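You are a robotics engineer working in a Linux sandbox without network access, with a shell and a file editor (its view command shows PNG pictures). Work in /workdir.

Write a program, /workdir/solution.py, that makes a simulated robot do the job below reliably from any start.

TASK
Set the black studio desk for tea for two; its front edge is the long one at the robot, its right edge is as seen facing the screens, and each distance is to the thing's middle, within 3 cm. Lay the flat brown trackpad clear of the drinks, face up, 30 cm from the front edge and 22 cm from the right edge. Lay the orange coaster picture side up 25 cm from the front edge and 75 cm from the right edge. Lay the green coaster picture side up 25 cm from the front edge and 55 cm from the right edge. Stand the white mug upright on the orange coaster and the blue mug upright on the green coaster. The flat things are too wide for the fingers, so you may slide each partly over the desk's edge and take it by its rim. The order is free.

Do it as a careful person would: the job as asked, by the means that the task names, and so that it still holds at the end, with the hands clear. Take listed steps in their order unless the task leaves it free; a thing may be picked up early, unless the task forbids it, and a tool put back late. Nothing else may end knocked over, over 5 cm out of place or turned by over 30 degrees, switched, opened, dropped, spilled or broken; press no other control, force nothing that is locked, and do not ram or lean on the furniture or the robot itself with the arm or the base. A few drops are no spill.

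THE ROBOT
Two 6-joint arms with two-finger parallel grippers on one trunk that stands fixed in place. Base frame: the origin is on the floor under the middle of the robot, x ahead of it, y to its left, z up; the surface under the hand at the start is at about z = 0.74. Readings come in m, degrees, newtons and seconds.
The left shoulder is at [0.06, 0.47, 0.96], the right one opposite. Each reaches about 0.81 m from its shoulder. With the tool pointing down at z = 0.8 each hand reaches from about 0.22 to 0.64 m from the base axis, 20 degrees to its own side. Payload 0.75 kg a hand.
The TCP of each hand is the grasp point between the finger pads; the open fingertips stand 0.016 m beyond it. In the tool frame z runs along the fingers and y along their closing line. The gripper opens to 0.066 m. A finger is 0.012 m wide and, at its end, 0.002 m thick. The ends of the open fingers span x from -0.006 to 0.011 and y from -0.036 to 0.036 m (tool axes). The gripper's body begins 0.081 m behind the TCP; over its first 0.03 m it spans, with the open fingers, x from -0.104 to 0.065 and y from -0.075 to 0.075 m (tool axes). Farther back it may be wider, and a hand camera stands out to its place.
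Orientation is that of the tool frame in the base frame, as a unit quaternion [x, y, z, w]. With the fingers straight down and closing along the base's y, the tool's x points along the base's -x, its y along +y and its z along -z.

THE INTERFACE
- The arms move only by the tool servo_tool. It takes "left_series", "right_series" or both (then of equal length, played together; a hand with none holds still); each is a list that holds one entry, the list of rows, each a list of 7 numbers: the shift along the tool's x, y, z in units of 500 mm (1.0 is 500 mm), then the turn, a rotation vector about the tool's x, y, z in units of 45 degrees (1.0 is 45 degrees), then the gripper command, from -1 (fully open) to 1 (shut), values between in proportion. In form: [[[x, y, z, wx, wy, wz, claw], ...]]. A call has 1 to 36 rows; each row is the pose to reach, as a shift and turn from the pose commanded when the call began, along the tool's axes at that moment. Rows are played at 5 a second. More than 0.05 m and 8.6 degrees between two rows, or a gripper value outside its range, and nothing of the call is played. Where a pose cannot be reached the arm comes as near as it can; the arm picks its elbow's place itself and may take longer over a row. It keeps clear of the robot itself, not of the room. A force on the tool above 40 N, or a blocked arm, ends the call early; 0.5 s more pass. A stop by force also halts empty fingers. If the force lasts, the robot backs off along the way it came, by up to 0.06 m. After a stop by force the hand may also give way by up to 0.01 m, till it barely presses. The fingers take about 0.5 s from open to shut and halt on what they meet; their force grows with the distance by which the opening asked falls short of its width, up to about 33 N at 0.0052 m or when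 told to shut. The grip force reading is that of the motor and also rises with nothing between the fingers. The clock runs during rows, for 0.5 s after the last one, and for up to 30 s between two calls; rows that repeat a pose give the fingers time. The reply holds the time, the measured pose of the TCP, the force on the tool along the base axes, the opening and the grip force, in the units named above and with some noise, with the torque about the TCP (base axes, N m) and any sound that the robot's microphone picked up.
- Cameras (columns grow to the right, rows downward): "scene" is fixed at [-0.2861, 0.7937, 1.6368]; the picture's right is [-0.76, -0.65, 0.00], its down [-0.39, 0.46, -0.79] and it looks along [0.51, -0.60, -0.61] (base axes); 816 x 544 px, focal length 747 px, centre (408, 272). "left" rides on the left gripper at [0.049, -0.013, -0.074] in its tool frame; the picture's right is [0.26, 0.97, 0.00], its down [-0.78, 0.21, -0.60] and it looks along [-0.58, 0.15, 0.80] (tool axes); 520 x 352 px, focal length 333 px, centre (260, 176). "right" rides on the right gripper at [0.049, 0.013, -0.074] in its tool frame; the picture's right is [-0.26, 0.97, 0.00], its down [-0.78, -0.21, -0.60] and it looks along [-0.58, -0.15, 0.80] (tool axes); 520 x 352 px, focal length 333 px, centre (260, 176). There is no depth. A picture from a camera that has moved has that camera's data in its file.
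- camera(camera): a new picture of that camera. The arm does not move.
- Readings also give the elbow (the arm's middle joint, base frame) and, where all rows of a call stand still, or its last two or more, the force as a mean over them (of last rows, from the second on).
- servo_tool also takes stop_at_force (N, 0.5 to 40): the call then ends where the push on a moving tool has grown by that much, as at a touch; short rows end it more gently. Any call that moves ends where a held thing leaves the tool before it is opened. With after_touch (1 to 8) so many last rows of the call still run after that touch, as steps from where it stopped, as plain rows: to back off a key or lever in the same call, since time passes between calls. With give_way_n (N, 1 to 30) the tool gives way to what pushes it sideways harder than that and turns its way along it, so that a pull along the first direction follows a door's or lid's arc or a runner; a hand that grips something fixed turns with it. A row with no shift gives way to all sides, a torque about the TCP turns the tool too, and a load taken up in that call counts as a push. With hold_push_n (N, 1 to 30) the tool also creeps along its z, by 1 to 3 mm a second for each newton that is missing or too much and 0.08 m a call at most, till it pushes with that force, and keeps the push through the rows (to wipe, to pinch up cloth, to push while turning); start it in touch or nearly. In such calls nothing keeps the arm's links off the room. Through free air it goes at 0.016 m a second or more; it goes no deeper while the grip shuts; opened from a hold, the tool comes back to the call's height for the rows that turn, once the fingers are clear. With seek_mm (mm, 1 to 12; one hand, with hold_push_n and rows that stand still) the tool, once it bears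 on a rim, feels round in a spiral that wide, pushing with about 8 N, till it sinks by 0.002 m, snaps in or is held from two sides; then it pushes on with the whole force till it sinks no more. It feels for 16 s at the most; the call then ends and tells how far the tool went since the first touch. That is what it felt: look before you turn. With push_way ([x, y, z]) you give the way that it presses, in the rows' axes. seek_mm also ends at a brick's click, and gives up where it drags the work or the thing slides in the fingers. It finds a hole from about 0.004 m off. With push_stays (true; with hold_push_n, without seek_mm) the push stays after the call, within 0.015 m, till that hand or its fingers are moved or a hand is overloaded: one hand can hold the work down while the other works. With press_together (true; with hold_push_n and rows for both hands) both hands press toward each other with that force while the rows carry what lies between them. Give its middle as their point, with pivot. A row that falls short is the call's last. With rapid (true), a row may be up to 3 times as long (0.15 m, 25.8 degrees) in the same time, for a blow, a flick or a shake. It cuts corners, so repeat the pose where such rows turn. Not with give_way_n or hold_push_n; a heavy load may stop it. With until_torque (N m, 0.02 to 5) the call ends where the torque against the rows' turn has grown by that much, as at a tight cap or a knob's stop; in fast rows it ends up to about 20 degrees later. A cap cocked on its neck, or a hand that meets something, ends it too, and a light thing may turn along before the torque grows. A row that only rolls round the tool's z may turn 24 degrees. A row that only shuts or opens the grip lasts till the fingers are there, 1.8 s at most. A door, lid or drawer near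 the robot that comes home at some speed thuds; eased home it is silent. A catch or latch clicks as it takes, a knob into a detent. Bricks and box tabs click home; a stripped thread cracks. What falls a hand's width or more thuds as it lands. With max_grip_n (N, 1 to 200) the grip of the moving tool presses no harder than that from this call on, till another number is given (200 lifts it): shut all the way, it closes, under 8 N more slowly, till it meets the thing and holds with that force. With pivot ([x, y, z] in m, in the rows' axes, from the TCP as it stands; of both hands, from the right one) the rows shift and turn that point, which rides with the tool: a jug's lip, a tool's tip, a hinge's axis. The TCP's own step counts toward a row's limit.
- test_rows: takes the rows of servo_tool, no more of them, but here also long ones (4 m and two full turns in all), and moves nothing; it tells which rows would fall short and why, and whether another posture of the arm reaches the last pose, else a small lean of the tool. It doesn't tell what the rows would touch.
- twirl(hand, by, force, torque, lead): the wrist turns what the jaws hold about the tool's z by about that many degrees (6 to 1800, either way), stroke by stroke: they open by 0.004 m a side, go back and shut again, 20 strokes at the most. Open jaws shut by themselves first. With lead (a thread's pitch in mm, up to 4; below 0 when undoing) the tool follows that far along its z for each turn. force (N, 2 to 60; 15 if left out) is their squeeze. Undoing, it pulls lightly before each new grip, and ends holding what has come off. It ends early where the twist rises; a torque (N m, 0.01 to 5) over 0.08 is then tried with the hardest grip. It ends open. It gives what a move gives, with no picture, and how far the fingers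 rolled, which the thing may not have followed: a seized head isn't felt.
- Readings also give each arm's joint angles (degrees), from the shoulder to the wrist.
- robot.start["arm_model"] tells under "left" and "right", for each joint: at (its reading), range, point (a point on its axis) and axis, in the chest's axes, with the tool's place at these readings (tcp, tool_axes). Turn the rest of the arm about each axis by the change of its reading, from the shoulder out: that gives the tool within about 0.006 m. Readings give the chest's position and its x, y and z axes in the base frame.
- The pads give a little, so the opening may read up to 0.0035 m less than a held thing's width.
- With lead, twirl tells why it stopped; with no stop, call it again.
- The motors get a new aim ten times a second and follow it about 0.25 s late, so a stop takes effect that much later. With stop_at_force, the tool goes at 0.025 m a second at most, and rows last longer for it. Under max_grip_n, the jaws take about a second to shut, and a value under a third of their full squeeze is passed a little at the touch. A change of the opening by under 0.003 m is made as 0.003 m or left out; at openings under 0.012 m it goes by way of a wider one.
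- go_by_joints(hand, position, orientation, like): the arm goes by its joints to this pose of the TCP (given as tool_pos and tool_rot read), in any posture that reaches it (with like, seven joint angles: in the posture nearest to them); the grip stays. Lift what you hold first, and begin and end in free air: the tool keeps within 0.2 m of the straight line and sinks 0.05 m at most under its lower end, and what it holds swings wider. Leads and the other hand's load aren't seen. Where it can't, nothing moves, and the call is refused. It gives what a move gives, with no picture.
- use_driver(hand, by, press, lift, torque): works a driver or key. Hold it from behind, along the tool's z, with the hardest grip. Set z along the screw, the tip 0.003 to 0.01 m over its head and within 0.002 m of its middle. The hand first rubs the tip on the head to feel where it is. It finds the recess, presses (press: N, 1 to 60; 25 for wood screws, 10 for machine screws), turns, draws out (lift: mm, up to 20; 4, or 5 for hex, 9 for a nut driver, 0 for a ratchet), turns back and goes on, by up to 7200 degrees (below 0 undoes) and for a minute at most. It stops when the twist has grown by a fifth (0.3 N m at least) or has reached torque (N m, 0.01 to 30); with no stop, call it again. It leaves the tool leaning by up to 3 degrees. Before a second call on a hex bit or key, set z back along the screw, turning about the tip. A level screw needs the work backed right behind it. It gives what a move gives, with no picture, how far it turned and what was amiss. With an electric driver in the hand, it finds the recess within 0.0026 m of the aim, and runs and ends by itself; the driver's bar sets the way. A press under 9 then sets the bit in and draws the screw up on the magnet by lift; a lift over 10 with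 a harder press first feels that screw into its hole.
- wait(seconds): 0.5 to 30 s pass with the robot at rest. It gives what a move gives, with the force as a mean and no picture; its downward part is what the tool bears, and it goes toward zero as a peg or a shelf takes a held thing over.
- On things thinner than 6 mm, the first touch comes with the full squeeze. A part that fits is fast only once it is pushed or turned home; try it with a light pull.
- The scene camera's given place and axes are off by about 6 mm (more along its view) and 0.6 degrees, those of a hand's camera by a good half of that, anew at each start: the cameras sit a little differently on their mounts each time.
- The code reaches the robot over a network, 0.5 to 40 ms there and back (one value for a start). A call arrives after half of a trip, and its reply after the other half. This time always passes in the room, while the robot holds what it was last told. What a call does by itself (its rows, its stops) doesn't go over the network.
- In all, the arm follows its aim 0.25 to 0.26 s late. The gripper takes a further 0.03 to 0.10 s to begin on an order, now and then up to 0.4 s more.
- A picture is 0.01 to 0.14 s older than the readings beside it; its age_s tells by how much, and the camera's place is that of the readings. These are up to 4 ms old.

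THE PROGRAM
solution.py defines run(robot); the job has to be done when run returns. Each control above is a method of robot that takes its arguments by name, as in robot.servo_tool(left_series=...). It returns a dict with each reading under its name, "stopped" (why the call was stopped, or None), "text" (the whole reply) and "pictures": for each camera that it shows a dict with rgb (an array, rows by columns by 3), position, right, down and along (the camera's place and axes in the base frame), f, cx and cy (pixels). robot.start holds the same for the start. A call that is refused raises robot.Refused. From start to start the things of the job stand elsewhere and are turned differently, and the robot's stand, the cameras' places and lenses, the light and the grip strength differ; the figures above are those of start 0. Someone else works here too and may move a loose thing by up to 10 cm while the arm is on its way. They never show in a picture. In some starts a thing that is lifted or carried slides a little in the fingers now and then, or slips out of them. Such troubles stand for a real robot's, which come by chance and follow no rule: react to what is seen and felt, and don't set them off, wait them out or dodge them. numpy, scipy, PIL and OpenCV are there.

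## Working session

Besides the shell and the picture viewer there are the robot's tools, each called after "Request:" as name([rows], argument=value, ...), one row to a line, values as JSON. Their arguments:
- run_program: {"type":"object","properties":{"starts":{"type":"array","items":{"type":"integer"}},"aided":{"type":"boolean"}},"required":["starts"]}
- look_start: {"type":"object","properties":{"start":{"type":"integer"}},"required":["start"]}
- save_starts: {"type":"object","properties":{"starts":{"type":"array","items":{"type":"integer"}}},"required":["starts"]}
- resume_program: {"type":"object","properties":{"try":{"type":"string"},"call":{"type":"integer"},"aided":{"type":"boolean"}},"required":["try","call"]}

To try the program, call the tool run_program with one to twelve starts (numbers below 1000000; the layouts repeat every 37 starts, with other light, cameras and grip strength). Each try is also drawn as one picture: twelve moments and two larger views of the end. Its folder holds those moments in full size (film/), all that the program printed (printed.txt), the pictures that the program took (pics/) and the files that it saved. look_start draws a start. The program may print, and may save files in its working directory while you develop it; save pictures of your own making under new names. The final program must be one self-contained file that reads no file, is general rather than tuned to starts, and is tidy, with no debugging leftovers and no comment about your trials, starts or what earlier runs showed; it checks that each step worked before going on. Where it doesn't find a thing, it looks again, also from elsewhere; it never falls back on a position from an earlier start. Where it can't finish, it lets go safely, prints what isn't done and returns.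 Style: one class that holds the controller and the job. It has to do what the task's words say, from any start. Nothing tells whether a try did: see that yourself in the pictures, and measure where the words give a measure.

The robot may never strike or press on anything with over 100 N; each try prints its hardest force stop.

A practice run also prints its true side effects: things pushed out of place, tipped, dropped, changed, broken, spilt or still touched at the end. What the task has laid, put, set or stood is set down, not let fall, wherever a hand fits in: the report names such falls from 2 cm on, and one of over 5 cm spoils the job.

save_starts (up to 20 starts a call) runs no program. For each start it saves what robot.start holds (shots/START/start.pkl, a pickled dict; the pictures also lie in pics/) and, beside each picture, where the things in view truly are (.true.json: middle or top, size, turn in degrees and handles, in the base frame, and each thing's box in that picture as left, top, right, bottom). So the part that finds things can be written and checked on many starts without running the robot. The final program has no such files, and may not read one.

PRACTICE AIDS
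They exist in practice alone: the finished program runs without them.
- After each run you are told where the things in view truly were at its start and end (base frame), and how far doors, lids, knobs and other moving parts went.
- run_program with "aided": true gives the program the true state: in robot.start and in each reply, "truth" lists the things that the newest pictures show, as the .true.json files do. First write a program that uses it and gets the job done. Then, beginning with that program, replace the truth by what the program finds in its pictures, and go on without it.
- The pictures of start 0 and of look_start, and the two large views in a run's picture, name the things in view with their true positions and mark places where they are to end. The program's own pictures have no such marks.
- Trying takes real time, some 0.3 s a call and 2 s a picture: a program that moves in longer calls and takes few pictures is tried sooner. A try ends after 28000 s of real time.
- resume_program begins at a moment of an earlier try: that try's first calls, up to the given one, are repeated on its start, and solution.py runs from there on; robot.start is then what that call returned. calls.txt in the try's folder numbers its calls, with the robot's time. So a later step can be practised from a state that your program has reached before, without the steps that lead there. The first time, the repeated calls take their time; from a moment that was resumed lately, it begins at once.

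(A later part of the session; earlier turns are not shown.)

```bash
cd /workdir && sed -n 700,1100p dev/main.py; cat dev/wrap.py; cat dev/sum.sh; cat dev/short.sh
```

```text
                          self.gap(points[0], np.array(self.handle_blocks(name, start))))
            plan.cost += 3 * ramp(gap, 0.03, 0.008) ** 2
            plan.gap = gap
            if gap > 0.008 and max(self.strain(plan.hand, pose) for pose in poses) < np.inf:
                best = plan if best is None or plan.cost < best.cost else best
        return best

    def detour(self, name, places):
        """A move of some thing, the named one included, after which the named one can go to its goal."""
        goal = self.goal(name)
        movers = sorted(places, key=lambda thing: (self.is_done(thing), thing not in COASTER_OF, thing != name))
        for later in ((), COASTER_OF):
            for mover in movers:
                rest = {thing: place for thing, place in places.items()
                        if thing == name or (thing != mover and thing not in later)}
                if mover != name and not self.plan(name, goal, rest):
                    continue
                taken = np.array([self.goal(flat) for flat in FLATS if flat != mover])
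                spots = [spot for spot in self.spots(0.04) if np.linalg.norm(taken - spot, axis=1).min() > 0.13
                         and self.way_is_free(mover, spot, places)]
                options = []
                for spot in sorted(spots, key=lambda spot: np.linalg.norm(spot - places[mover][:2]) + spot[0])[:40]:
                    then = self.plan(name, goal, {**rest, mover: np.r_[spot, places[mover][2]]})
                    first = then and self.plan(mover, spot, places)
                    if first:
                        options.append((first.cost + then.cost + 5 * np.linalg.norm(spot - places[mover][:2]), first))
                    if len(options) == 8:
                        break
                if options:
                    return min(options, key=lambda option: option[0])[1]
        return None

    # ---------------------------------------------------------------- moving

    def tool_error(self, hand, position, axes):
        error = self.joint_effects(hand, position, axes) @ self.state[SLOT[hand]][:6]
        return Rotation.from_rotvec(error[:3]).as_matrix(), error[3:]

    def pose(self, hand):
        """Where the tool truly is, turned as it was last told."""
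        position, axes = self.read_pose(hand)
        turn, shift = self.tool_error(hand, position, axes)
        axes = turn @ self.commanded_axes[hand]
        return np.r_[position + shift, np.degrees(np.arctan2([-axes[0, 1], -axes[2, 0]], [axes[1, 1], -axes[2, 2]]))]

    def play(self, hand, path=(), opening=None, hold=1, push=None):
        """Shifts the command as the path of read poses leads away from the present one, then holds it for
        some rows. With `push` the tool finds its own height, bearing down with that force. Returns
        whether the rows ran through without a stop."""
        path = [(self.read_pose(hand)[0], self.commanded_axes[hand]), *path]
        path += [path[-1]] * hold
        self.opening[hand] = self.opening[hand] if opening is None else opening
        for first in range(0, len(path) - 1, 36):
            (origin, frame), *part = path[first:first + 37]
            rows = [[*(position - origin) @ frame / 0.5,
                     *Rotation.from_matrix(frame.T @ axes).as_rotvec() / np.radians(45),
                     1 - 2 * self.opening[hand] / WIDE] for position, axes in part]
            options = {"hold_push_n": push, "push_way": (-frame[2]).tolist()} if push else {}
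            self.reading = self.robot.servo_tool(**{hand + "_series": [np.array(rows).tolist()]}, **options)
            axes = self.read_pose(hand)[1]
            astray = Rotation.from_matrix(axes.T @ part[-1][1]).magnitude() > np.radians(6)
            self.commanded_axes[hand] = axes if self.reading["stopped"] or astray else part[-1][1]
            if self.reading["stopped"]:
                return False
        return True

    def move(self, hand, pose, step=0.035, **options):
        """Shifts the command by what the tool still lacks to the pose, and so never drives it too far."""
        start = self.pose(hand)
        count = int(max(np.linalg.norm((pose - start)[:3]) / step, np.abs(pose - start)[3:].sum() / 6)) + 1
        path = [(self.read_pose(hand)[0], self.commanded_axes[hand])]
        for true in np.linspace(start, pose, count + 1)[1:]:
            turn, error = self.tool_error(hand, true[:3], tool_axes(*true[3:]))
            position, axes = path[-1]
            shift = true[:3] - error - position
            swing = Rotation.from_matrix(axes.T @ turn.T @ tool_axes(*true[3:])).as_rotvec()
            pieces = int(max(np.linalg.norm(swing) / np.radians(8), np.linalg.norm(shift) / 0.045)) + 1
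            path += [(position + part * shift, axes @ Rotation.from_rotvec(part * swing).as_matrix())
                     for part in np.linspace(0, 1, pieces + 1)[1:]]
        return self.play(hand, path[1:], **options)

    def reach(self, hand, pose, within=0.004, step=0.035, rounds=4):
        """Moves to the pose, making up for the soft joints. Returns whether the tool got there."""
        for _ in range(rounds):
            if not self.move(hand, pose, step=step):
                return False
            if np.linalg.norm(self.pose(hand)[:3] - pose[:3]) < within:
                break
        return np.linalg.norm(self.pose(hand)[:3] - pose[:3]) < within + 0.008

    def lift_off(self, hand):
        """Raises the arm by its shoulder alone. In a straight lift the wrist would turn while the shoulder
        still sticks, and the fingers would drag along what they touch."""
        position, axes, shoulder = self.read_pose(hand)[0], self.commanded_axes[hand], self.shoulder[hand]
        hinge = self.posture(hand, position, axes).axes[1]
        turns = Rotation.from_rotvec(np.outer(np.radians([-2, -4, -5.5, -7]), hinge)).as_matrix()
        self.play(hand, [(shoulder + turn @ (position - shoulder), turn @ axes) for turn in turns], hold=0)

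    def rise(self, hand):
        """Takes the hand up over the mugs' height and opens it."""
        if self.pose(hand)[2] < TRAVEL_Z - 0.05:
            self.lift_off(hand)
        clear = above(self.pose(hand))
        for _ in range(4):
            if self.pose(hand)[2] > TRAVEL_Z - 0.012:
                break
            self.move(hand, clear + (0, 0, 0.005, 0, 0), step=0.025)
        if self.opening[hand] != WIDE:
            self.play(hand, opening=WIDE, hold=2)

    def travel(self, hand, pose, alone=False):
        """Takes the empty hand to a pose above the things, with the other hand parked."""
        other = "left" if hand == "right" else "right"
        if not alone and np.linalg.norm(self.pose(other)[:3] - PARKED[other][:3]) > 0.05:
            self.travel(other, PARKED[other], alone=True)
        for _ in range(3):
            self.rise(hand)
            if self.reach(hand, np.array(pose, float), within=0.025, rounds=2):
                return True
        return False

    # ---------------------------------------------------------------- handling the things

    def approach(self, plan, height):
        """Brings the open fingers to that height over the grip and checks that the thing is still there."""
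        name, hand = plan.name, plan.hand
        hover = raised(self.grip_pose(plan, self.place(name)), height)
        if not (self.travel(hand, above(hover)) and self.reach(hand, hover, within=0.01, rounds=2)):
            return False
        verdict = self.look(hand).verdicts[name]
        if verdict == "there" or (verdict is None and name in self.unconfirmed):
            self.unconfirmed.discard(name)
            return True
        self.unconfirmed |= {name} if verdict is None else set()
        return False

    def expect(self, plan, start):
        """Notes where the thing should now be, going by the hand's way since `start`."""
        place = self.place(plan.name)
        place[:2] += self.pose(plan.hand)[:2] - start[:2]
        self.reset(plan.name, place, (0.01, 0.01, 0.2))
        if plan.name in COASTER_OF:
            self.handle_votes[plan.name] *= 0.3

    def slide(self, plan):
        """Presses the flat thing with two fingertips and slides it to the plan's goal."""
        name, hand = plan.name, plan.hand
        if not self.approach(plan, HOVER):
            return
        self.tries[name] += 1
        push = min(8 + 3 * (name == "trackpad") + 2 * (self.tries[name] - 1), 16)
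        self.play(hand, opening=PRESS, hold=2)
        grip = self.grip_pose(plan, self.place(name))
        if not (self.reach(hand, grip + (0, 0, 0.008, 0, 0), within=0.006, step=0.012, rounds=2)
                and self.play(hand, hold=10, push=push)):
            return
        start = self.pose(hand)
        end = self.grip_pose(plan, plan.goal, 1) + (start - grip) * (1, 1, 1, 0, 0)
        for _ in range(4):
            if not self.move(hand, end, step=0.01, hold=2, push=push):
                break
            end[2] = self.pose(hand)[2]
            if np.linalg.norm(self.pose(hand)[:2] - end[:2]) < 0.004:
                break
        self.expect(plan, start)

    def holds(self, hand):
        return 0.0015 < self.reading[hand + "_grip_width"] < 0.013

    def carry(self, plan):
        """Pinches the mug's wall, carries it low over the desk and sets it down at the plan's goal."""
        name, hand = plan.name, plan.hand
        if not self.approach(plan, PINCH_DEPTH + HOVER):
            return
        self.tries[name] += 1
        self.play(hand, opening=PINCH)
        grip = self.grip_pose(plan, self.place(name))
        if not self.reach(hand, grip, step=0.012, rounds=3) or self.pose(hand)[2] > grip[2] + 0.006:
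            return
        self.play(hand, opening=0, hold=4)
        start = self.pose(hand)
        if self.holds(hand):
            self.bring(plan, grip, start)
        self.set_down(hand)
        self.expect(plan, start)

    def bring(self, plan, grip, start):
        """Takes the held mug to just over the goal, in short legs that keep its height, and steps it up
        before a flat thing. Ends at a stop or when the mug is gone."""
        name, hand = plan.name, plan.hand
        place, shoulder, along = self.place(name)[:2], self.shoulder[hand][:2], heading(np.radians(plan.yaw))
        end = self.grip_pose(plan, plan.goal)
        # The mug creeps outward a little as it is set down.
        end[:2] += along * (along @ (start - grip)[:2]) - 0.005 * unit(plan.goal - shoulder)
        end[2] += start[2] - grip[2]
        low = start[2] + DESK_Z - self.foot(name, place) + CARRY_LIFT
        flats = self.blocks({flat: self.place(flat) for flat in self.known & set(FLATS)})
        way = np.linspace(start[:2], end[:2], int(np.linalg.norm(end[:2] - start[:2]) / 0.018) + 2)
        height = slack = 0
        for here, there in zip(way, way[1:]):
            near_flat = self.gap(np.r_[place + there - way[0], 0][None], flats) < MUG_RADIUS + 0.012
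            bears = height and self.reading[hand + "_wrist_force"][2] > 7
            wanted = max(low + STEP_UP * near_flat, height + 0.006 * bears)
            if wanted > height:
                height, slack = wanted, 0.03 * np.linalg.norm(here - shoulder)
                if not self.reach(hand, np.r_[here, height, end[3:]], step=0.012, rounds=6):
                    return
            # Going outward lowers the shoulder, whose friction must first be turned round.
            sink = slack * (np.linalg.norm(there - shoulder) > np.linalg.norm(here - shoulder) + 0.002)
            slack -= sink
            if not (self.holds(hand) and self.move(hand, np.r_[there, height - sink, end[3:]], step=0.01, hold=0)):
                return
        for _ in range(5):
            target = end + (0, 0, 0.004 - slack, 0, 0)
            if (not self.holds(hand) or self.reading[hand + "_wrist_force"][2] > 7
                    or np.linalg.norm(self.pose(hand)[:3] - target[:3]) < 0.003 or not self.move(hand, target, step=0.008)):
                return
            slack = 0

    def set_down(self, hand):
        """Lowers a held mug until it sinks no more, and lets go."""
        heights = []
        while self.holds(hand) and len(heights) < 5 and (len(heights) < 2 or heights[-1] < heights[-2] - 0.002):
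            self.play(hand, hold=5 if heights else 10, push=4)
            heights.append(self.pose(hand)[2])
        if self.reading[hand + "_grip_width"] > 0.0015:
            self.play(hand, opening=PINCH, hold=3)

    # ---------------------------------------------------------------- the job

    def goal(self, name):
        return self.place(COASTER_OF[name])[:2] if name in COASTER_OF else self.corner + GOALS[name]

    def miss(self, name):
        if not {name, COASTER_OF.get(name, name)} <= self.known:
            return np.inf
        return np.linalg.norm(self.place(name)[:2] - self.goal(name))

    def is_done(self, name):
        """Near enough, by a measure that eases with each try and for a coaster that bears its mug."""
        loaded = any(coaster == name and self.miss(mug) < 0.03 for mug, coaster in COASTER_OF.items())
        return self.miss(name) < (0.02 if loaded else min(0.008 + 0.003 * self.tries[name], 0.02))

    def open_jobs(self):
        """What can be done next: coasters, then mugs whose coaster is in place, then the trackpad."""
        order = (*COASTER_OF.values(), *COASTER_OF, "trackpad")
        return [name for name in order if name in self.known and not self.is_done(name) and self.tries[name] < 7
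                and (name in FLATS or self.is_done(COASTER_OF[name]))]

    def next_plan(self):
        self.locate_desk()
        places = {name: self.place(name) for name in self.known}
        for name in self.open_jobs():
            plan = self.plan(name, self.goal(name), places) or self.detour(name, places)
            if plan:
                return plan
        return None

    def set_the_desk(self):
        for name in THINGS:
            if name not in self.known:
                self.find(name)
        checked, in_view = False, None
        for _ in range(60):
            plan = self.next_plan()
            if plan is None and checked:
                return
            if plan is None:
                for name in ("trackpad", "blue mug", "green coaster", "orange coaster", "white mug"):
                    self.find(name)
                checked, in_view = True, None
            elif in_view != plan.name:
                self.find(plan.name, plan.hand)
                in_view = plan.name
            else:
                (self.slide if plan.name in FLATS else self.carry)(plan)
                self.rise(plan.hand)
                self.find(plan.name, plan.hand)
                checked = False

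    def withdraw(self):
        """Sets down what a hand still holds and parks both hands."""
        for hand in HANDS:
            if self.opening[hand] == 0:
                self.set_down(hand)
            self.rise(hand)
        for hand in HANDS:
            self.travel(hand, PARKED[hand], alone=True)

    def run(self):
        try:
            if not self.survey():
                print("Not done: the desk's edges were not found, so nothing was moved.")
                return
            self.set_the_desk()
        except self.robot.Refused as refusal:
            print("The robot refused a call:", refusal)
        finally:
            self.withdraw()
        for name in THINGS:
            miss = self.miss(name) if self.corner is not None else np.inf
            if miss == np.inf:
                print(f"Not done: the {name}, as it or its place was not found.")
            else:
                print(f"{'Done' if miss < 0.025 else 'Not done'}: the {name} is {miss * 100:.1f} cm from its place.")


def run(robot):
    TeaSetter(robot).run()


# ======== development wrapper
import pickle, sys, time
np.set_printoptions(suppress=True, linewidth=220, precision=1)
class Dev(TeaSetter):
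    def __init__(s, robot):
        s.f = open('trace.txt', 'w'); s.L = []; s.T = {}; s.tc = None; s.quiet = False
        super().__init__(robot); s.tr(robot.start)
    def p(s, *a): print(*a, file=s.f, flush=True)
    def tr(s, r):
        for t in r.get('truth', []):
            if t['name'] == 'studio desk top': s.tc = np.array([t['top'][0]-.355, t['top'][1]-.64])
        for t in r.get('truth', []):
            if t['name'] in ('trackpad', 'printed coaster', 'mug') and s.tc is not None:
                c = np.array(t['centre'][:2]); a = np.radians(t['yaw']); v = c[1]-s.tc[1]
                if t['name'] == 'mug': n = 'white mug' if v > .66 else 'blue mug'; c = c-.019*heading(a)
                elif t['name'] == 'trackpad': n = 'trackpad'
                else: n = 'orange coaster' if v > .63 else 'green coaster'
                s.T[n] = (c, t['yaw'], t['tilt'], t['foot_top_z'][0])
    def look(s, hand, pose=None):
        if pose is not None:
            s.quiet = True; s.travel(hand, pose); s.quiet = False
        r = s.robot.camera(camera=hand); s.tr(r)
        r['mem'] = pickle.dumps((s.state, s.cov, s.known, s.desk_colours, s.corner))
        v = s.study(hand, r['pictures'][hand]); s.L.append((f'{s.pose(hand)[3:].round()}', hand, {**{k: x for k, x in s.reading.items() if k != 'pictures'}, **r}))
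        line = f'look {len(s.L)-1} t{s.reading["clock"]:.0f} {hand[0]} {(s.pose(hand)*[1e3,1e3,1e3,1,1]).round().astype(int)}'
        for n, x in v.verdicts.items():
            if x: line += f' | {n[:3]} {x[0]} {s.info[n]}' + (str(((s.place(n)[:2]-s.T[n][0])*1e3).round().astype(int)) if n in s.T else '')
            elif s.info.get(n): line += f' | ({n[:3]} {s.info[n]})'
        s.p(line); return v
    info = {}
    def fit(s, *a):
        f = super().fit(*a); s.fits.append(f); return f
    def sight(s, view, name):
        s.fits = []; r = super().sight(view, name)
        b = max(s.fits, key=lambda f: 2*f.support-f.seen) if s.fits else None
        s.info[name] = f'{b.support}/{b.seen} c{b.contrast:.1f} s{b.strain:.0f} ' if b and (r or (b.support > 13 and name in s.known)) else ''
        return r
    cur = None
    tgt = None
    def move(s, hand, pose, **k):
        s.tgt = pose; return super().move(hand, pose, **k)
    def play(s, hand, path=(), **k):
        pose, s.tgt = s.tgt, None
        ok = super().play(hand, path, **k); R = s.reading; s.tr(R)
        if (s.cur and not s.quiet) or not ok:
            t = s.T.get(s.cur)
            s.p(f'   mv {hand[0]}', {a: b for a, b in k.items() if a in ('opening', 'push')} or '', (s.pose(hand)*[1e3,1e3,1e3,1,1]).round().astype(int), 'lack', None if pose is None else ((pose-s.pose(hand))[:3]*1e3).round().astype(int),
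                'F', np.round(R[hand+'_wrist_force']).astype(int), 'w', R[hand+'_grip_width'], 'q', np.round(R[hand+'_joint angles'])[3:].astype(int), (t[0]*1e3).round().astype(int) if t else '', t[1:] if t else '', R['stopped'] or '')
        return ok
    def do(s, plan, f):
        s.p(f'PLAN {plan.name} {plan.hand} yaw {plan.yaw:.0f} leans {plan.leans} off {plan.offset*1e3} cost {plan.cost:.1f} from {s.place(plan.name)[:2]*1e3} to {plan.goal*1e3} corner {s.corner*1e3} true {s.tc*1e3 if s.tc is not None else 0}' + (f' handle {np.degrees(s.handle_bearings(plan.name))}' if plan.name in COASTER_OF else ''))
        s.cur = plan.name; f(plan); s.rise(plan.hand); s.cur = None
    def slide(s, plan): s.do(plan, super().slide)
    def carry(s, plan): s.do(plan, super().carry)
def run(robot):
    d = Dev(robot)
    try: d.run()
    finally:
        pickle.dump(d.L, open('log.pkl', 'wb')); d.p('END', d.reading['clock'], d.corner, d.tries, time.process_time())
#!/bin/bash
for d in "$@"; do echo "== $d $(tail -1 $d/trace.txt | sed -E "s/END ([0-9.]+) .*\{(.*)\}.*/\1 \2/; s/[a-z' ]+://g") looks $(grep -c ^look $d/trace.txt)"; grep ^PLAN $d/trace.txt | awk '{printf "%s%s ", substr($2,1,1), ($3=="left"||$4=="left")?"L":"R"}'; echo; grep -iE "stop|blocked|left the|above" $d/trace.txt | cut -c1-220; done
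sed -E "s/ q \[[^]]*\]//; s/ lack None//; s/\{'(opening|push)': /{/; s/ +/ /g; s/ corner.*true [^]]*\]//" | cut -c1-${1:-130}
```

```bash
cd /workdir && cat dev/main.py dev/wrap.py > solution.py && python3 - <<'E'
import json,glob
import collections
c=collections.Counter()
for f in glob.glob('shots/*/pics/*scene*.true.json')+glob.glob('shots/*/*scene*.true.json'):
    d=json.load(open(f))
    L=d if isinstance(d,list) else d.get('things',d)
    for t in L:
        if t['name'] in('trackpad','printed coaster','mug'): c[(t['name'],round(t.get('tilt',0)))]+=1
print(c)
E
```

```text
Counter({('printed coaster', 0): 74, ('mug', 0): 74, ('trackpad', 0): 36, ('trackpad', 1): 1})
```

Request:
run_program(starts=[39,42,44,48,50,51,52,53], aided=true)

```text
start 39: the program ran to its end; ended at 230 s after 156 calls; force stops 0; side effects: none; picture: runs/012_start39/film.png
truly, at the start (base frame, m): trackpad middle [0.311, -0.252, 0.744], turned -93.0 degrees; studio desk top top [0.605, 0.09, 0.74], turned -90.0 degrees; printed coaster middle [0.391, 0.161, 0.743], turned -107.0 degrees; printed coaster middle [0.334, -0.03, 0.743], turned -63.0 degrees; mug middle [0.491, 0.438, 0.787], turned -11.0 degrees; mug middle [0.556, -0.157, 0.787], turned -170.0 degrees; stream music knob middle [0.352, 0.36, 0.779], turned to 135.0 degrees (shut 0.0, open 270.0); stream alerts knob middle [0.302, 0.36, 0.779], turned to 135.0 degrees (shut 0.0, open 270.0); stream voice knob middle [0.352, 0.41, 0.779], turned to 0.0 degrees (shut 0.0, open 270.0); stream game knob middle [0.302, 0.41, 0.779], turned to 135.0 degrees (shut 0.0, open 270.0); stream break button middle [0.32, 0.472, 0.773], slid to -0.0 (shut 0.0, open 0.003); backup drive plug middle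 [0.75, -0.148, 0.79], turned 82.0 degrees; stream outro button middle [0.289, 0.472, 0.773], slid to -0.0 (shut 0.0, open 0.003); stream controller middle [0.322, 0.465, 0.755], turned -90.0 degrees; enter key middle [0.722, -0.06, 0.753], slid to -0.0 (shut 0.0, open 0.003); stream screen button middle [0.32, 0.508, 0.773], slid to -0.0 (shut 0.0, open 0.003)
truly, at the end (base frame, m): trackpad middle [0.55, -0.328, 0.744], turned -93.0 degrees; studio desk top top [0.605, 0.09, 0.74], turned -90.0 degrees; printed coaster middle [0.502, 0.197, 0.743], turned -108.0 degrees; printed coaster middle [0.504, -0.003, 0.743], turned -63.0 degrees; mug middle [0.517, 0.196, 0.793], turned -12.0 degrees; mug middle [0.488, 0.0, 0.793], turned -179.0 degrees; stream alerts knob middle [0.302, 0.36, 0.779], turned to 135.0 degrees (shut 0.0, open 270.0); stream game knob middle [0.302, 0.41, 0.779], turned to 135.0 degrees (shut 0.0, open 270.0); stream music knob middle [0.352, 0.36, 0.779], turned to 135.0 degrees (shut 0.0, open 270.0); stream voice knob middle [0.352, 0.41, 0.779], turned to 0.0 degrees (shut 0.0, open 270.0); stream outro button middle [0.289, 0.472, 0.773], slid to -0.0 (shut 0.0, open 0.003); stream break button middle [0.32, 0.472, 0.773], slid to -0.0 (shut 0.0, open 0.003); stream intro button middle [0.289, 0.508, 0.773], slid to -0.0 (shut 0.0, open 0.003); stream controller middle [0.322, 0.465, 0.755], turned -90.0 degrees; stream screen button middle [0.32, 0.508, 0.773], slid to -0.0 (shut 0.0, open 0.003); stream clip button middle [0.289, 0.544, 0.773], slid to -0.0 (shut 0.0, open 0.003)
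truly, parts that move: stream music knob turns from 0 (shut) to 270 (open) degrees: 135 at the start, 135 to 135 on the way, 135 at the end; stream alerts knob turns from 0 (shut) to 270 (open) degrees: 135 at the start, 135 to 135 on the way, 135 at the end; stream voice knob turns from 0 (shut) to 270 (open) degrees: 0 at the start, 0 to 0 on the way, 0 at the end; stream game knob turns from 0 (shut) to 270 (open) degrees: 135 at the start, 135 to 135 on the way, 135 at the end; stream break button slides from 0 (shut) to 3 (open) mm: -0 at the start, -0 to -0 on the way, -0 at the end; stream outro button slides from 0 (shut) to 3 (open) mm: -0 at the start, -0 to -0 on the way, -0 at the end; enter key slides from 0 (shut) to 3 (open) mm: -0 at the start, -0 to -0 on the way, -0 at the end; stream screen button slides from 0 (shut) to 3 (open) mm: -0 at the start, -0 to -0 on the way, -0 at the end
Done: the trackpad is 0.6 cm from its place.
Done: the orange coaster is 0.2 cm from its place.
Done: the green coaster is 0.2 cm from its place.
Done: the white mug is 0.4 cm from its place.
Done: the blue mug is 0.5 cm from its place.

start 42: the program ran to its end; ended at 222 s after 149 calls; force stops 0; side effects: none; picture: runs/012_start42/film.png
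truly, at the start (base frame, m): trackpad middle [0.367, -0.266, 0.744], turned -93.0 degrees; studio desk top top [0.605, 0.09, 0.74], turned -90.0 degrees; printed coaster middle [0.368, 0.165, 0.743], turned 115.0 degrees; printed coaster middle [0.35, -0.014, 0.743], turned 143.0 degrees; mug middle [0.556, 0.406, 0.787], turned 113.0 degrees; mug middle [0.538, -0.138, 0.787], turned -173.0 degrees; stream music knob middle [0.352, 0.36, 0.779], turned to 135.0 degrees (shut 0.0, open 270.0); stream alerts knob middle [0.302, 0.36, 0.779], turned to 135.0 degrees (shut 0.0, open 270.0); stream voice knob middle [0.352, 0.41, 0.779], turned to 0.0 degrees (shut 0.0, open 270.0); stream game knob middle [0.302, 0.41, 0.779], turned to 135.0 degrees (shut 0.0, open 270.0); stream break button middle [0.32, 0.472, 0.773], slid to -0.0 (shut 0.0, open 0.003); stream outro button middle [0.289, 0.472, 0.773], slid to -0.0 (shut 0.0, open 0.003); stream controller middle [0.322, 0.465, 0.755], turned -90.0 degrees; stream screen button middle [0.32, 0.508, 0.773], slid to -0.0 (shut 0.0, open 0.003); stream intro button middle [0.289, 0.508, 0.773], slid to -0.0 (shut 0.0, open 0.003); mixer main fader middle [0.71, 0.315, 0.85], slid to -0.0 (shut 0.0, open 0.06)
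truly, at the end (base frame, m): trackpad middle [0.554, -0.324, 0.744], turned -93.0 degrees; studio desk top top [0.605, 0.09, 0.74], turned -90.0 degrees; printed coaster middle [0.499, 0.2, 0.743], turned 113.0 degrees; printed coaster middle [0.502, -0.004, 0.743], turned 143.0 degrees; mug middle [0.489, 0.216, 0.793], turned 110.0 degrees; mug middle [0.486, -0.006, 0.793], turned 179.0 degrees; stream alerts knob middle [0.302, 0.36, 0.779], turned to 135.0 degrees (shut 0.0, open 270.0); stream game knob middle [0.302, 0.41, 0.779], turned to 135.0 degrees (shut 0.0, open 270.0); stream music knob middle [0.352, 0.36, 0.779], turned to 135.0 degrees (shut 0.0, open 270.0); stream voice knob middle [0.352, 0.41, 0.779], turned to 0.0 degrees (shut 0.0, open 270.0); stream outro button middle [0.289, 0.472, 0.773], slid to -0.0 (shut 0.0, open 0.003); stream break button middle [0.32, 0.472, 0.773], slid to -0.0 (shut 0.0, open 0.003); stream intro button middle [0.289, 0.508, 0.773], slid to -0.0 (shut 0.0, open 0.003); stream controller middle [0.322, 0.465, 0.755], turned -90.0 degrees; stream screen button middle [0.32, 0.508, 0.773], slid to -0.0 (shut 0.0, open 0.003); stream clip button middle [0.289, 0.544, 0.773], slid to -0.0 (shut 0.0, open 0.003)
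truly, parts that move: stream music knob turns from 0 (shut) to 270 (open) degrees: 135 at the start, 135 to 135 on the way, 135 at the end; stream alerts knob turns from 0 (shut) to 270 (open) degrees: 135 at the start, 135 to 135 on the way, 135 at the end; stream voice knob turns from 0 (shut) to 270 (open) degrees: 0 at the start, 0 to 0 on the way, 0 at the end; stream game knob turns from 0 (shut) to 270 (open) degrees: 135 at the start, 135 to 135 on the way, 135 at the end; stream break button slides from 0 (shut) to 3 (open) mm: -0 at the start, -0 to -0 on the way, -0 at the end; stream outro button slides from 0 (shut) to 3 (open) mm: -0 at the start, -0 to -0 on the way, -0 at the end; stream screen button slides from 0 (shut) to 3 (open) mm: -0 at the start, -0 to -0 on the way, -0 at the end; stream intro button slides from 0 (shut) to 3 (open) mm: -0 at the start, -0 to -0 on the way, -0 at the end
Done: the trackpad is 0.8 cm from its place.
Done: the orange coaster is 0.3 cm from its place.
Done: the green coaster is 0.4 cm from its place.
Done: the white mug is 0.2 cm from its place.
Done: the blue mug is 0.4 cm from its place.

start 44: the program ran to its end; ended at 232 s after 157 calls; force stops 0; side effects: none; picture: runs/012_start44/film.png
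truly, at the start (base frame, m): trackpad middle [0.379, -0.28, 0.744], turned -93.0 degrees; studio desk top top [0.655, 0.09, 0.74], turned -90.0 degrees; printed coaster middle [0.397, 0.158, 0.743], turned 139.0 degrees; printed coaster middle [0.447, -0.023, 0.743], turned -149.0 degrees; mug middle [0.516, 0.476, 0.787], turned 58.0 degrees; mug middle [0.605, -0.152, 0.787], turned -19.0 degrees; stream alerts knob middle [0.352, 0.36, 0.779], turned to 135.0 degrees (shut 0.0, open 270.0); stream music knob middle [0.402, 0.36, 0.779], turned to 135.0 degrees (shut 0.0, open 270.0); stream game knob middle [0.352, 0.41, 0.779], turned to 135.0 degrees (shut 0.0, open 270.0); stream voice knob middle [0.402, 0.41, 0.779], turned to 0.0 degrees (shut 0.0, open 270.0); stream break button middle [0.37, 0.472, 0.773], slid to -0.0 (shut 0.0, open 0.003); stream outro button middle [0.339, 0.472, 0.773], slid to -0.0 (shut 0.0, open 0.003); stream controller middle [0.372, 0.465, 0.755], turned -90.0 degrees; stream screen button middle [0.37, 0.508, 0.773], slid to -0.0 (shut 0.0, open 0.003); stream intro button middle [0.339, 0.508, 0.773], slid to -0.0 (shut 0.0, open 0.003); stream camera button middle [0.37, 0.544, 0.773], slid to -0.0 (shut 0.0, open 0.003)
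truly, at the end (base frame, m): trackpad middle [0.601, -0.327, 0.744], turned -93.0 degrees; studio desk top top [0.655, 0.09, 0.74], turned -90.0 degrees; printed coaster middle [0.553, 0.195, 0.743], turned 139.0 degrees; printed coaster middle [0.553, -0.005, 0.743], turned -151.0 degrees; mug middle [0.558, 0.211, 0.793], turned 59.0 degrees; mug middle [0.57, -0.005, 0.793], turned -14.0 degrees; stream alerts knob middle [0.352, 0.36, 0.779], turned to 135.0 degrees (shut 0.0, open 270.0); stream game knob middle [0.352, 0.41, 0.779], turned to 135.0 degrees (shut 0.0, open 270.0); stream music knob middle [0.402, 0.36, 0.779], turned to 135.0 degrees (shut 0.0, open 270.0); stream outro button middle [0.339, 0.472, 0.773], slid to -0.0 (shut 0.0, open 0.003); stream voice knob middle [0.402, 0.41, 0.779], turned to 0.0 degrees (shut 0.0, open 270.0); stream break button middle [0.37, 0.472, 0.773], slid to -0.0 (shut 0.0, open 0.003); stream intro button middle [0.339, 0.508, 0.773], slid to -0.0 (shut 0.0, open 0.003); stream controller middle [0.372, 0.465, 0.755], turned -90.0 degrees; stream screen button middle [0.37, 0.508, 0.773], slid to -0.0 (shut 0.0, open 0.003); stream clip button middle [0.339, 0.544, 0.773], slid to -0.0 (shut 0.0, open 0.003)
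truly, parts that move: stream alerts knob turns from 0 (shut) to 270 (open) degrees: 135 at the start, 135 to 135 on the way, 135 at the end; stream music knob turns from 0 (shut) to 270 (open) degrees: 135 at the start, 135 to 135 on the way, 135 at the end; stream game knob turns from 0 (shut) to 270 (open) degrees: 135 at the start, 135 to 135 on the way, 135 at the end; stream voice knob turns from 0 (shut) to 270 (open) degrees: 0 at the start, 0 to 0 on the way, 0 at the end; stream break button slides from 0 (shut) to 3 (open) mm: -0 at the start, -0 to -0 on the way, -0 at the end; stream outro button slides from 0 (shut) to 3 (open) mm: -0 at the start, -0 to -0 on the way, -0 at the end; stream screen button slides from 0 (shut) to 3 (open) mm: -0 at the start, -0 to -0 on the way, -0 at the end; stream intro button slides from 0 (shut) to 3 (open) mm: -0 at the start, -0 to -0 on the way, -0 at the end
Done: the trackpad is 0.8 cm from its place.
Done: the orange coaster is 0.5 cm from its place.
Done: the green coaster is 0.5 cm from its place.
Done: the white mug is 0.3 cm from its place.
Done: the blue mug is 0.5 cm from its place.

start 48: the program ran to its end; ended at 221 s after 145 calls; force stops 0; side effects: none; picture: runs/012_start48/film.png
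truly, at the start (base frame, m): trackpad middle [0.3, -0.266, 0.744], turned -93.0 degrees; studio desk top top [0.605, 0.09, 0.74], turned -90.0 degrees; printed coaster middle [0.376, 0.155, 0.743], turned 26.0 degrees; printed coaster middle [0.359, -0.025, 0.743], turned 82.0 degrees; mug middle [0.556, 0.411, 0.787], turned 146.0 degrees; mug middle [0.568, -0.125, 0.787], turned -20.0 degrees; stream music knob middle [0.352, 0.36, 0.779], turned to 135.0 degrees (shut 0.0, open 270.0); stream alerts knob middle [0.302, 0.36, 0.779], turned to 135.0 degrees (shut 0.0, open 270.0); backup drive plug middle [0.75, -0.148, 0.79], turned 82.0 degrees; enter key middle [0.722, -0.06, 0.753], slid to -0.0 (shut 0.0, open 0.003); stream voice knob middle [0.352, 0.41, 0.779], turned to 0.0 degrees (shut 0.0, open 270.0); stream game knob middle [0.302, 0.41, 0.779], turned to 135.0 degrees (shut 0.0, open 270.0); backup drive lead middle [0.794, -0.135, 0.832]; computer middle [0.785, -0.28, 0.797], turned -90.0 degrees; backup start button middle [0.794, -0.357, 0.889], slid to -0.0 (shut 0.0, open 0.003); lock key middle [0.765, -0.105, 0.753], slid to -0.0 (shut 0.0, open 0.003)
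truly, at the end (base frame, m): trackpad middle [0.551, -0.331, 0.744], turned -93.0 degrees; studio desk top top [0.605, 0.09, 0.74], turned -90.0 degrees; printed coaster middle [0.503, 0.195, 0.743], turned 26.0 degrees; printed coaster middle [0.508, -0.003, 0.743], turned 82.0 degrees; mug middle [0.492, 0.204, 0.793], turned 136.0 degrees; mug middle [0.528, -0.008, 0.793], turned -28.0 degrees; stream alerts knob middle [0.302, 0.36, 0.779], turned to 135.0 degrees (shut 0.0, open 270.0); stream game knob middle [0.302, 0.41, 0.779], turned to 135.0 degrees (shut 0.0, open 270.0); stream music knob middle [0.352, 0.36, 0.779], turned to 135.0 degrees (shut 0.0, open 270.0); stream voice knob middle [0.352, 0.41, 0.779], turned to 0.0 degrees (shut 0.0, open 270.0); stream outro button middle [0.289, 0.472, 0.773], slid to -0.0 (shut 0.0, open 0.003); stream break button middle [0.32, 0.472, 0.773], slid to -0.0 (shut 0.0, open 0.003); stream intro button middle [0.289, 0.508, 0.773], slid to -0.0 (shut 0.0, open 0.003); stream controller middle [0.322, 0.465, 0.755], turned -90.0 degrees; stream screen button middle [0.32, 0.508, 0.773], slid to -0.0 (shut 0.0, open 0.003); stream clip button middle [0.289, 0.544, 0.773], slid to -0.0 (shut 0.0, open 0.003)
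truly, parts that move: stream music knob turns from 0 (shut) to 270 (open) degrees: 135 at the start, 135 to 135 on the way, 135 at the end; stream alerts knob turns from 0 (shut) to 270 (open) degrees: 135 at the start, 135 to 135 on the way, 135 at the end; enter key slides from 0 (shut) to 3 (open) mm: -0 at the start, -0 to -0 on the way, -0 at the end; stream voice knob turns from 0 (shut) to 270 (open) degrees: 0 at the start, 0 to 0 on the way, 0 at the end; stream game knob turns from 0 (shut) to 270 (open) degrees: 135 at the start, 135 to 135 on the way, 135 at the end; backup start button slides from 0 (shut) to 3 (open) mm: -0 at the start, -0 to -0 on the way, -0 at the end; lock key slides from 0 (shut) to 3 (open) mm: -0 at the start, -0 to -0 on the way, -0 at the end; stream break button slides from 0 (shut) to 3 (open) mm: -0 at the start, -0 to -0 on the way, -0 at the end
Done: the trackpad is 0.4 cm from its place.
Done: the orange coaster is 0.5 cm from its place.
Done: the green coaster is 0.5 cm from its place.
Done: the white mug is 0.4 cm from its place.
Done: the blue mug is 0.7 cm from its place.

start 50: the program ran to its end; ended at 249 s after 162 calls; force stops 0; side effects: none; picture: runs/012_start50/film.png
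truly, at the start (base frame, m): trackpad middle [0.375, -0.326, 0.744], turned -93.0 degrees; studio desk top top [0.605, 0.04, 0.74], turned -90.0 degrees; printed coaster middle [0.311, 0.115, 0.743], turned -126.0 degrees; printed coaster middle [0.313, -0.037, 0.743], turned 73.0 degrees; mug middle [0.487, 0.319, 0.787], turned 136.0 degrees; mug middle [0.523, -0.236, 0.787], turned 4.0 degrees; stream music knob middle [0.352, 0.31, 0.779], turned to 135.0 degrees (shut 0.0, open 270.0); stream alerts knob middle [0.302, 0.31, 0.779], turned to 135.0 degrees (shut 0.0, open 270.0); stream voice knob middle [0.352, 0.36, 0.779], turned to 0.0 degrees (shut 0.0, open 270.0); stream game knob middle [0.302, 0.36, 0.779], turned to 135.0 degrees (shut 0.0, open 270.0); stream break button middle [0.32, 0.422, 0.773], slid to -0.0 (shut 0.0, open 0.003); stream outro button middle [0.289, 0.422, 0.773], slid to -0.0 (shut 0.0, open 0.003); stream controller middle [0.322, 0.415, 0.755], turned -90.0 degrees; stream screen button middle [0.32, 0.458, 0.773], slid to -0.0 (shut 0.0, open 0.003); stream intro button middle [0.289, 0.458, 0.773], slid to -0.0 (shut 0.0, open 0.003); backup drive plug middle [0.75, -0.198, 0.79], turned 82.0 degrees
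truly, at the end (base frame, m): trackpad middle [0.554, -0.378, 0.744], turned -93.0 degrees; studio desk top top [0.605, 0.04, 0.74], turned -90.0 degrees; printed coaster middle [0.504, 0.152, 0.743], turned -126.0 degrees; printed coaster middle [0.506, -0.044, 0.743], turned 69.0 degrees; mug middle [0.488, 0.167, 0.793], turned 136.0 degrees; mug middle [0.52, -0.035, 0.793], turned -3.0 degrees; stream game knob middle [0.302, 0.36, 0.779], turned to 135.0 degrees (shut 0.0, open 270.0); stream outro button middle [0.289, 0.422, 0.773], slid to -0.0 (shut 0.0, open 0.003); stream alerts knob middle [0.302, 0.31, 0.779], turned to 135.0 degrees (shut 0.0, open 270.0); stream voice knob middle [0.352, 0.36, 0.779], turned to 0.0 degrees (shut 0.0, open 270.0); stream break button middle [0.32, 0.422, 0.773], slid to -0.0 (shut 0.0, open 0.003); stream intro button middle [0.289, 0.458, 0.773], slid to -0.0 (shut 0.0, open 0.003); stream music knob middle [0.352, 0.31, 0.779], turned to 135.0 degrees (shut 0.0, open 270.0); stream screen button middle [0.32, 0.458, 0.773], slid to -0.0 (shut 0.0, open 0.003); stream controller middle [0.322, 0.415, 0.755], turned -90.0 degrees
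truly, parts that move: stream music knob turns from 0 (shut) to 270 (open) degrees: 135 at the start, 135 to 135 on the way, 135 at the end; stream alerts knob turns from 0 (shut) to 270 (open) degrees: 135 at the start, 135 to 135 on the way, 135 at the end; stream voice knob turns from 0 (shut) to 270 (open) degrees: 0 at the start, 0 to 0 on the way, 0 at the end; stream game knob turns from 0 (shut) to 270 (open) degrees: 135 at the start, 135 to 135 on the way, 135 at the end; stream break button slides from 0 (shut) to 3 (open) mm: -0 at the start, -0 to -0 on the way, -0 at the end; stream outro button slides from 0 (shut) to 3 (open) mm: -0 at the start, -0 to -0 on the way, -0 at the end; stream screen button slides from 0 (shut) to 3 (open) mm: -0 at the start, -0 to -0 on the way, -0 at the end; stream intro button slides from 0 (shut) to 3 (open) mm: -0 at the start, -0 to -0 on the way, -0 at the end
Done: the trackpad is 0.6 cm from its place.
Done: the orange coaster is 0.6 cm from its place.
Done: the green coaster is 0.6 cm from its place.
Done: the white mug is 0.3 cm from its place.
Done: the blue mug is 1.0 cm from its place.

start 51: the program ran to its end; ended at 227 s after 153 calls; force stops 0; side effects: none; picture: runs/012_start51/film.png
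truly, at the start (base frame, m): trackpad middle [0.382, -0.255, 0.744], turned -93.0 degrees; studio desk top top [0.605, 0.09, 0.74], turned -90.0 degrees; printed coaster middle [0.356, 0.154, 0.743], turned 115.0 degrees; printed coaster middle [0.318, 0.0, 0.743], turned 113.0 degrees; mug middle [0.513, 0.399, 0.787], turned -19.0 degrees; mug middle [0.58, -0.148, 0.787], turned 56.0 degrees; stream music knob middle [0.352, 0.36, 0.779], turned to 135.0 degrees (shut 0.0, open 270.0); stream alerts knob middle [0.302, 0.36, 0.779], turned to 135.0 degrees (shut 0.0, open 270.0); stream voice knob middle [0.352, 0.41, 0.779], turned to 0.0 degrees (shut 0.0, open 270.0); stream game knob middle [0.302, 0.41, 0.779], turned to 135.0 degrees (shut 0.0, open 270.0); stream break button middle [0.32, 0.472, 0.773], slid to -0.0 (shut 0.0, open 0.003); stream controller middle [0.322, 0.465, 0.755], turned -90.0 degrees; stream outro button middle [0.289, 0.472, 0.773], slid to -0.0 (shut 0.0, open 0.003); mixer main fader middle [0.71, 0.315, 0.85], slid to -0.0 (shut 0.0, open 0.06); space bar middle [0.69, 0.1, 0.753], slid to -0.0 (shut 0.0, open 0.003); typing key x middle [0.711, 0.175, 0.753], slid to -0.0 (shut 0.0, open 0.002)
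truly, at the end (base frame, m): trackpad middle [0.549, -0.333, 0.744], turned -93.0 degrees; studio desk top top [0.605, 0.09, 0.74], turned -90.0 degrees; printed coaster middle [0.502, 0.193, 0.743], turned 115.0 degrees; printed coaster middle [0.502, 0.003, 0.743], turned 113.0 degrees; mug middle [0.514, 0.189, 0.793], turned -20.0 degrees; mug middle [0.512, 0.015, 0.793], turned 50.0 degrees; stream alerts knob middle [0.302, 0.36, 0.779], turned to 135.0 degrees (shut 0.0, open 270.0); stream game knob middle [0.302, 0.41, 0.779], turned to 135.0 degrees (shut 0.0, open 270.0); stream music knob middle [0.352, 0.36, 0.779], turned to 135.0 degrees (shut 0.0, open 270.0); stream voice knob middle [0.352, 0.41, 0.779], turned to 0.0 degrees (shut 0.0, open 270.0); stream outro button middle [0.289, 0.472, 0.773], slid to -0.0 (shut 0.0, open 0.003); stream break button middle [0.32, 0.472, 0.773], slid to -0.0 (shut 0.0, open 0.003); stream controller middle [0.322, 0.465, 0.755], turned -90.0 degrees; stream intro button middle [0.289, 0.508, 0.773], slid to -0.0 (shut 0.0, open 0.003); stream screen button middle [0.32, 0.508, 0.773], slid to -0.0 (shut 0.0, open 0.003); stream clip button middle [0.289, 0.544, 0.773], slid to -0.0 (shut 0.0, open 0.003)
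truly, parts that move: stream music knob turns from 0 (shut) to 270 (open) degrees: 135 at the start, 135 to 135 on the way, 135 at the end; stream alerts knob turns from 0 (shut) to 270 (open) degrees: 135 at the start, 135 to 135 on the way, 135 at the end; stream voice knob turns from 0 (shut) to 270 (open) degrees: 0 at the start, 0 to 0 on the way, 0 at the end; stream game knob turns from 0 (shut) to 270 (open) degrees: 135 at the start, 135 to 135 on the way, 135 at the end; stream break button slides from 0 (shut) to 3 (open) mm: -0 at the start, -0 to -0 on the way, -0 at the end; stream outro button slides from 0 (shut) to 3 (open) mm: -0 at the start, -0 to -0 on the way, -0 at the end; mixer main fader slides from 0 (shut) to 60 (open) mm: -0 at the start, -0 to -0 on the way, -0 at the end; space bar slides from 0 (shut) to 3 (open) mm: -0 at the start, -0 to -0 on the way, -0 at the end
Done: the trackpad is 0.6 cm from its place.
Done: the orange coaster is 0.4 cm from its place.
Done: the green coaster is 0.7 cm from its place.
Done: the white mug is 0.4 cm from its place.
Done: the blue mug is 0.2 cm from its place.

start 52: the program ran to its end; ended at 222 s after 150 calls; force stops 0; side effects: none; picture: runs/012_start52/film.png
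truly, at the start (base frame, m): trackpad middle [0.348, -0.238, 0.744], turned -93.0 degrees; studio desk top top [0.605, 0.14, 0.74], turned -90.0 degrees; printed coaster middle [0.344, 0.215, 0.743], turned 83.0 degrees; printed coaster middle [0.361, 0.051, 0.743], turned -11.0 degrees; mug middle [0.453, 0.399, 0.787], turned 76.0 degrees; mug middle [0.568, -0.118, 0.787], turned -169.0 degrees; mixer main fader middle [0.71, 0.365, 0.85], slid to -0.0 (shut 0.0, open 0.06); stream voice knob middle [0.352, 0.46, 0.779], turned to 0.0 degrees (shut 0.0, open 270.0); mixer tape fader middle [0.735, 0.435, 0.866], slid to 0.03 (shut 0.0, open 0.06); mixer voice fader middle [0.71, 0.478, 0.85], slid to -0.0 (shut 0.0, open 0.06); typing key z middle [0.711, 0.247, 0.753], slid to -0.0 (shut 0.0, open 0.002); stream break button middle [0.32, 0.522, 0.773], slid to -0.0 (shut 0.0, open 0.003); typing key x middle [0.711, 0.225, 0.753], slid to -0.0 (shut 0.0, open 0.002); stream controller middle [0.322, 0.515, 0.755], turned -90.0 degrees; typing key c middle [0.711, 0.204, 0.753], slid to -0.0 (shut 0.0, open 0.002); typing key a middle [0.731, 0.253, 0.753], slid to -0.0 (shut 0.0, open 0.002)
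truly, at the end (base frame, m): trackpad middle [0.552, -0.28, 0.744], turned -92.0 degrees; studio desk top top [0.605, 0.14, 0.74], turned -90.0 degrees; printed coaster middle [0.502, 0.241, 0.743], turned 83.0 degrees; printed coaster middle [0.497, 0.046, 0.743], turned -11.0 degrees; mug middle [0.501, 0.26, 0.793], turned 75.0 degrees; mug middle [0.48, 0.047, 0.793], turned -162.0 degrees; stream alerts knob middle [0.302, 0.41, 0.779], turned to 135.0 degrees (shut 0.0, open 270.0); stream music knob middle [0.352, 0.41, 0.779], turned to 135.0 degrees (shut 0.0, open 270.0); stream game knob middle [0.302, 0.46, 0.779], turned to 135.0 degrees (shut 0.0, open 270.0); stream voice knob middle [0.352, 0.46, 0.779], turned to 0.0 degrees (shut 0.0, open 270.0); stream outro button middle [0.289, 0.522, 0.773], slid to -0.0 (shut 0.0, open 0.003); stream break button middle [0.32, 0.522, 0.773], slid to -0.0 (shut 0.0, open 0.003); stream controller middle [0.322, 0.515, 0.755], turned -90.0 degrees; stream intro button middle [0.289, 0.558, 0.773], slid to -0.0 (shut 0.0, open 0.003); stream screen button middle [0.32, 0.558, 0.773], slid to -0.0 (shut 0.0, open 0.003); stream clip button middle [0.289, 0.594, 0.773], slid to -0.0 (shut 0.0, open 0.003)
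truly, parts that move: mixer main fader slides from 0 (shut) to 60 (open) mm: -0 at the start, -0 to -0 on the way, -0 at the end; stream voice knob turns from 0 (shut) to 270 (open) degrees: 0 at the start, 0 to 0 on the way, 0 at the end; mixer tape fader slides from 0 (shut) to 60 (open) mm: 30 at the start, 30 to 30 on the way, 30 at the end; mixer voice fader slides from 0 (shut) to 60 (open) mm: -0 at the start, -0 to -0 on the way, -0 at the end; typing key z slides from 0 (shut) to 2 (open) mm: -0 at the start, -0 to -0 on the way, -0 at the end; stream break button slides from 0 (shut) to 3 (open) mm: -0 at the start, -0 to -0 on the way, -0 at the end; typing key x slides from 0 (shut) to 2 (open) mm: -0 at the start, -0 to -0 on the way, -0 at the end; typing key c slides from 0 (shut) to 2 (open) mm: -0 at the start, -0 to -0 on the way, -0 at the end
Done: the trackpad is 0.7 cm from its place.
Done: the orange coaster is 0.6 cm from its place.
Done: the green coaster is 0.6 cm from its place.
Done: the white mug is 0.5 cm from its place.
Done: the blue mug is 0.7 cm from its place.

start 53: the program ran to its end; ended at 228 s after 149 calls; force stops 0; side effects: none; picture: runs/012_start53/film.png
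truly, at the start (base frame, m): trackpad middle [0.359, -0.313, 0.744], turned -93.0 degrees; studio desk top top [0.605, 0.04, 0.74], turned -90.0 degrees; printed coaster middle [0.3, 0.116, 0.743], turned -21.0 degrees; printed coaster middle [0.306, -0.077, 0.743], turned -89.0 degrees; mug middle [0.534, 0.289, 0.787], turned 76.0 degrees; mug middle [0.538, -0.184, 0.787], turned -136.0 degrees; stream music knob middle [0.352, 0.31, 0.779], turned to 135.0 degrees (shut 0.0, open 270.0); stream alerts knob middle [0.302, 0.31, 0.779], turned to 135.0 degrees (shut 0.0, open 270.0); stream voice knob middle [0.352, 0.36, 0.779], turned to 0.0 degrees (shut 0.0, open 270.0); stream game knob middle [0.302, 0.36, 0.779], turned to 135.0 degrees (shut 0.0, open 270.0); backup drive plug middle [0.75, -0.198, 0.79], turned 82.0 degrees; backup start button middle [0.794, -0.407, 0.889], slid to -0.0 (shut 0.0, open 0.003); stream break button middle [0.32, 0.422, 0.773], slid to -0.0 (shut 0.0, open 0.003); stream outro button middle [0.289, 0.422, 0.773], slid to -0.0 (shut 0.0, open 0.003); stream controller middle [0.322, 0.415, 0.755], turned -90.0 degrees; backup drive middle [0.825, -0.355, 0.912], turned -87.0 degrees
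truly, at the end (base frame, m): trackpad middle [0.551, -0.38, 0.744], turned -93.0 degrees; studio desk top top [0.605, 0.04, 0.74], turned -90.0 degrees; printed coaster middle [0.503, 0.142, 0.743], turned -20.0 degrees; printed coaster middle [0.505, -0.049, 0.743], turned -88.0 degrees; mug middle [0.502, 0.163, 0.793], turned 75.0 degrees; mug middle [0.489, -0.065, 0.793], turned -134.0 degrees; stream game knob middle [0.302, 0.36, 0.779], turned to 135.0 degrees (shut 0.0, open 270.0); stream outro button middle [0.289, 0.422, 0.773], slid to -0.0 (shut 0.0, open 0.003); stream voice knob middle [0.352, 0.36, 0.779], turned to 0.0 degrees (shut 0.0, open 270.0); stream break button middle [0.32, 0.422, 0.773], slid to -0.0 (shut 0.0, open 0.003); stream alerts knob middle [0.302, 0.31, 0.779], turned to 135.0 degrees (shut 0.0, open 270.0); stream intro button middle [0.289, 0.458, 0.773], slid to -0.0 (shut 0.0, open 0.003); stream music knob middle [0.352, 0.31, 0.779], turned to 135.0 degrees (shut 0.0, open 270.0); stream controller middle [0.322, 0.415, 0.755], turned -90.0 degrees
truly, parts that move: stream music knob turns from 0 (shut) to 270 (open) degrees: 135 at the start, 135 to 135 on the way, 135 at the end; stream alerts knob turns from 0 (shut) to 270 (open) degrees: 135 at the start, 135 to 135 on the way, 135 at the end; stream voice knob turns from 0 (shut) to 270 (open) degrees: 0 at the start, 0 to 0 on the way, 0 at the end; stream game knob turns from 0 (shut) to 270 (open) degrees: 135 at the start, 135 to 135 on the way, 135 at the end; backup start button slides from 0 (shut) to 3 (open) mm: -0 at the start, -0 to -0 on the way, -0 at the end; stream break button slides from 0 (shut) to 3 (open) mm: -0 at the start, -0 to -0 on the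 way, -0 at the end; stream outro button slides from 0 (shut) to 3 (open) mm: -0 at the start, -0 to -0 on the way, -0 at the end; stream intro button slides from 0 (shut) to 3 (open) mm: -0 at the start, -0 to -0 on the way, -0 at the end
Done: the trackpad is 0.4 cm from its place.
Done: the orange coaster is 0.6 cm from its place.
Done: the green coaster is 0.4 cm from its place.
Done: the white mug is 0.5 cm from its place.
Done: the blue mug is 0.3 cm from its place.
```

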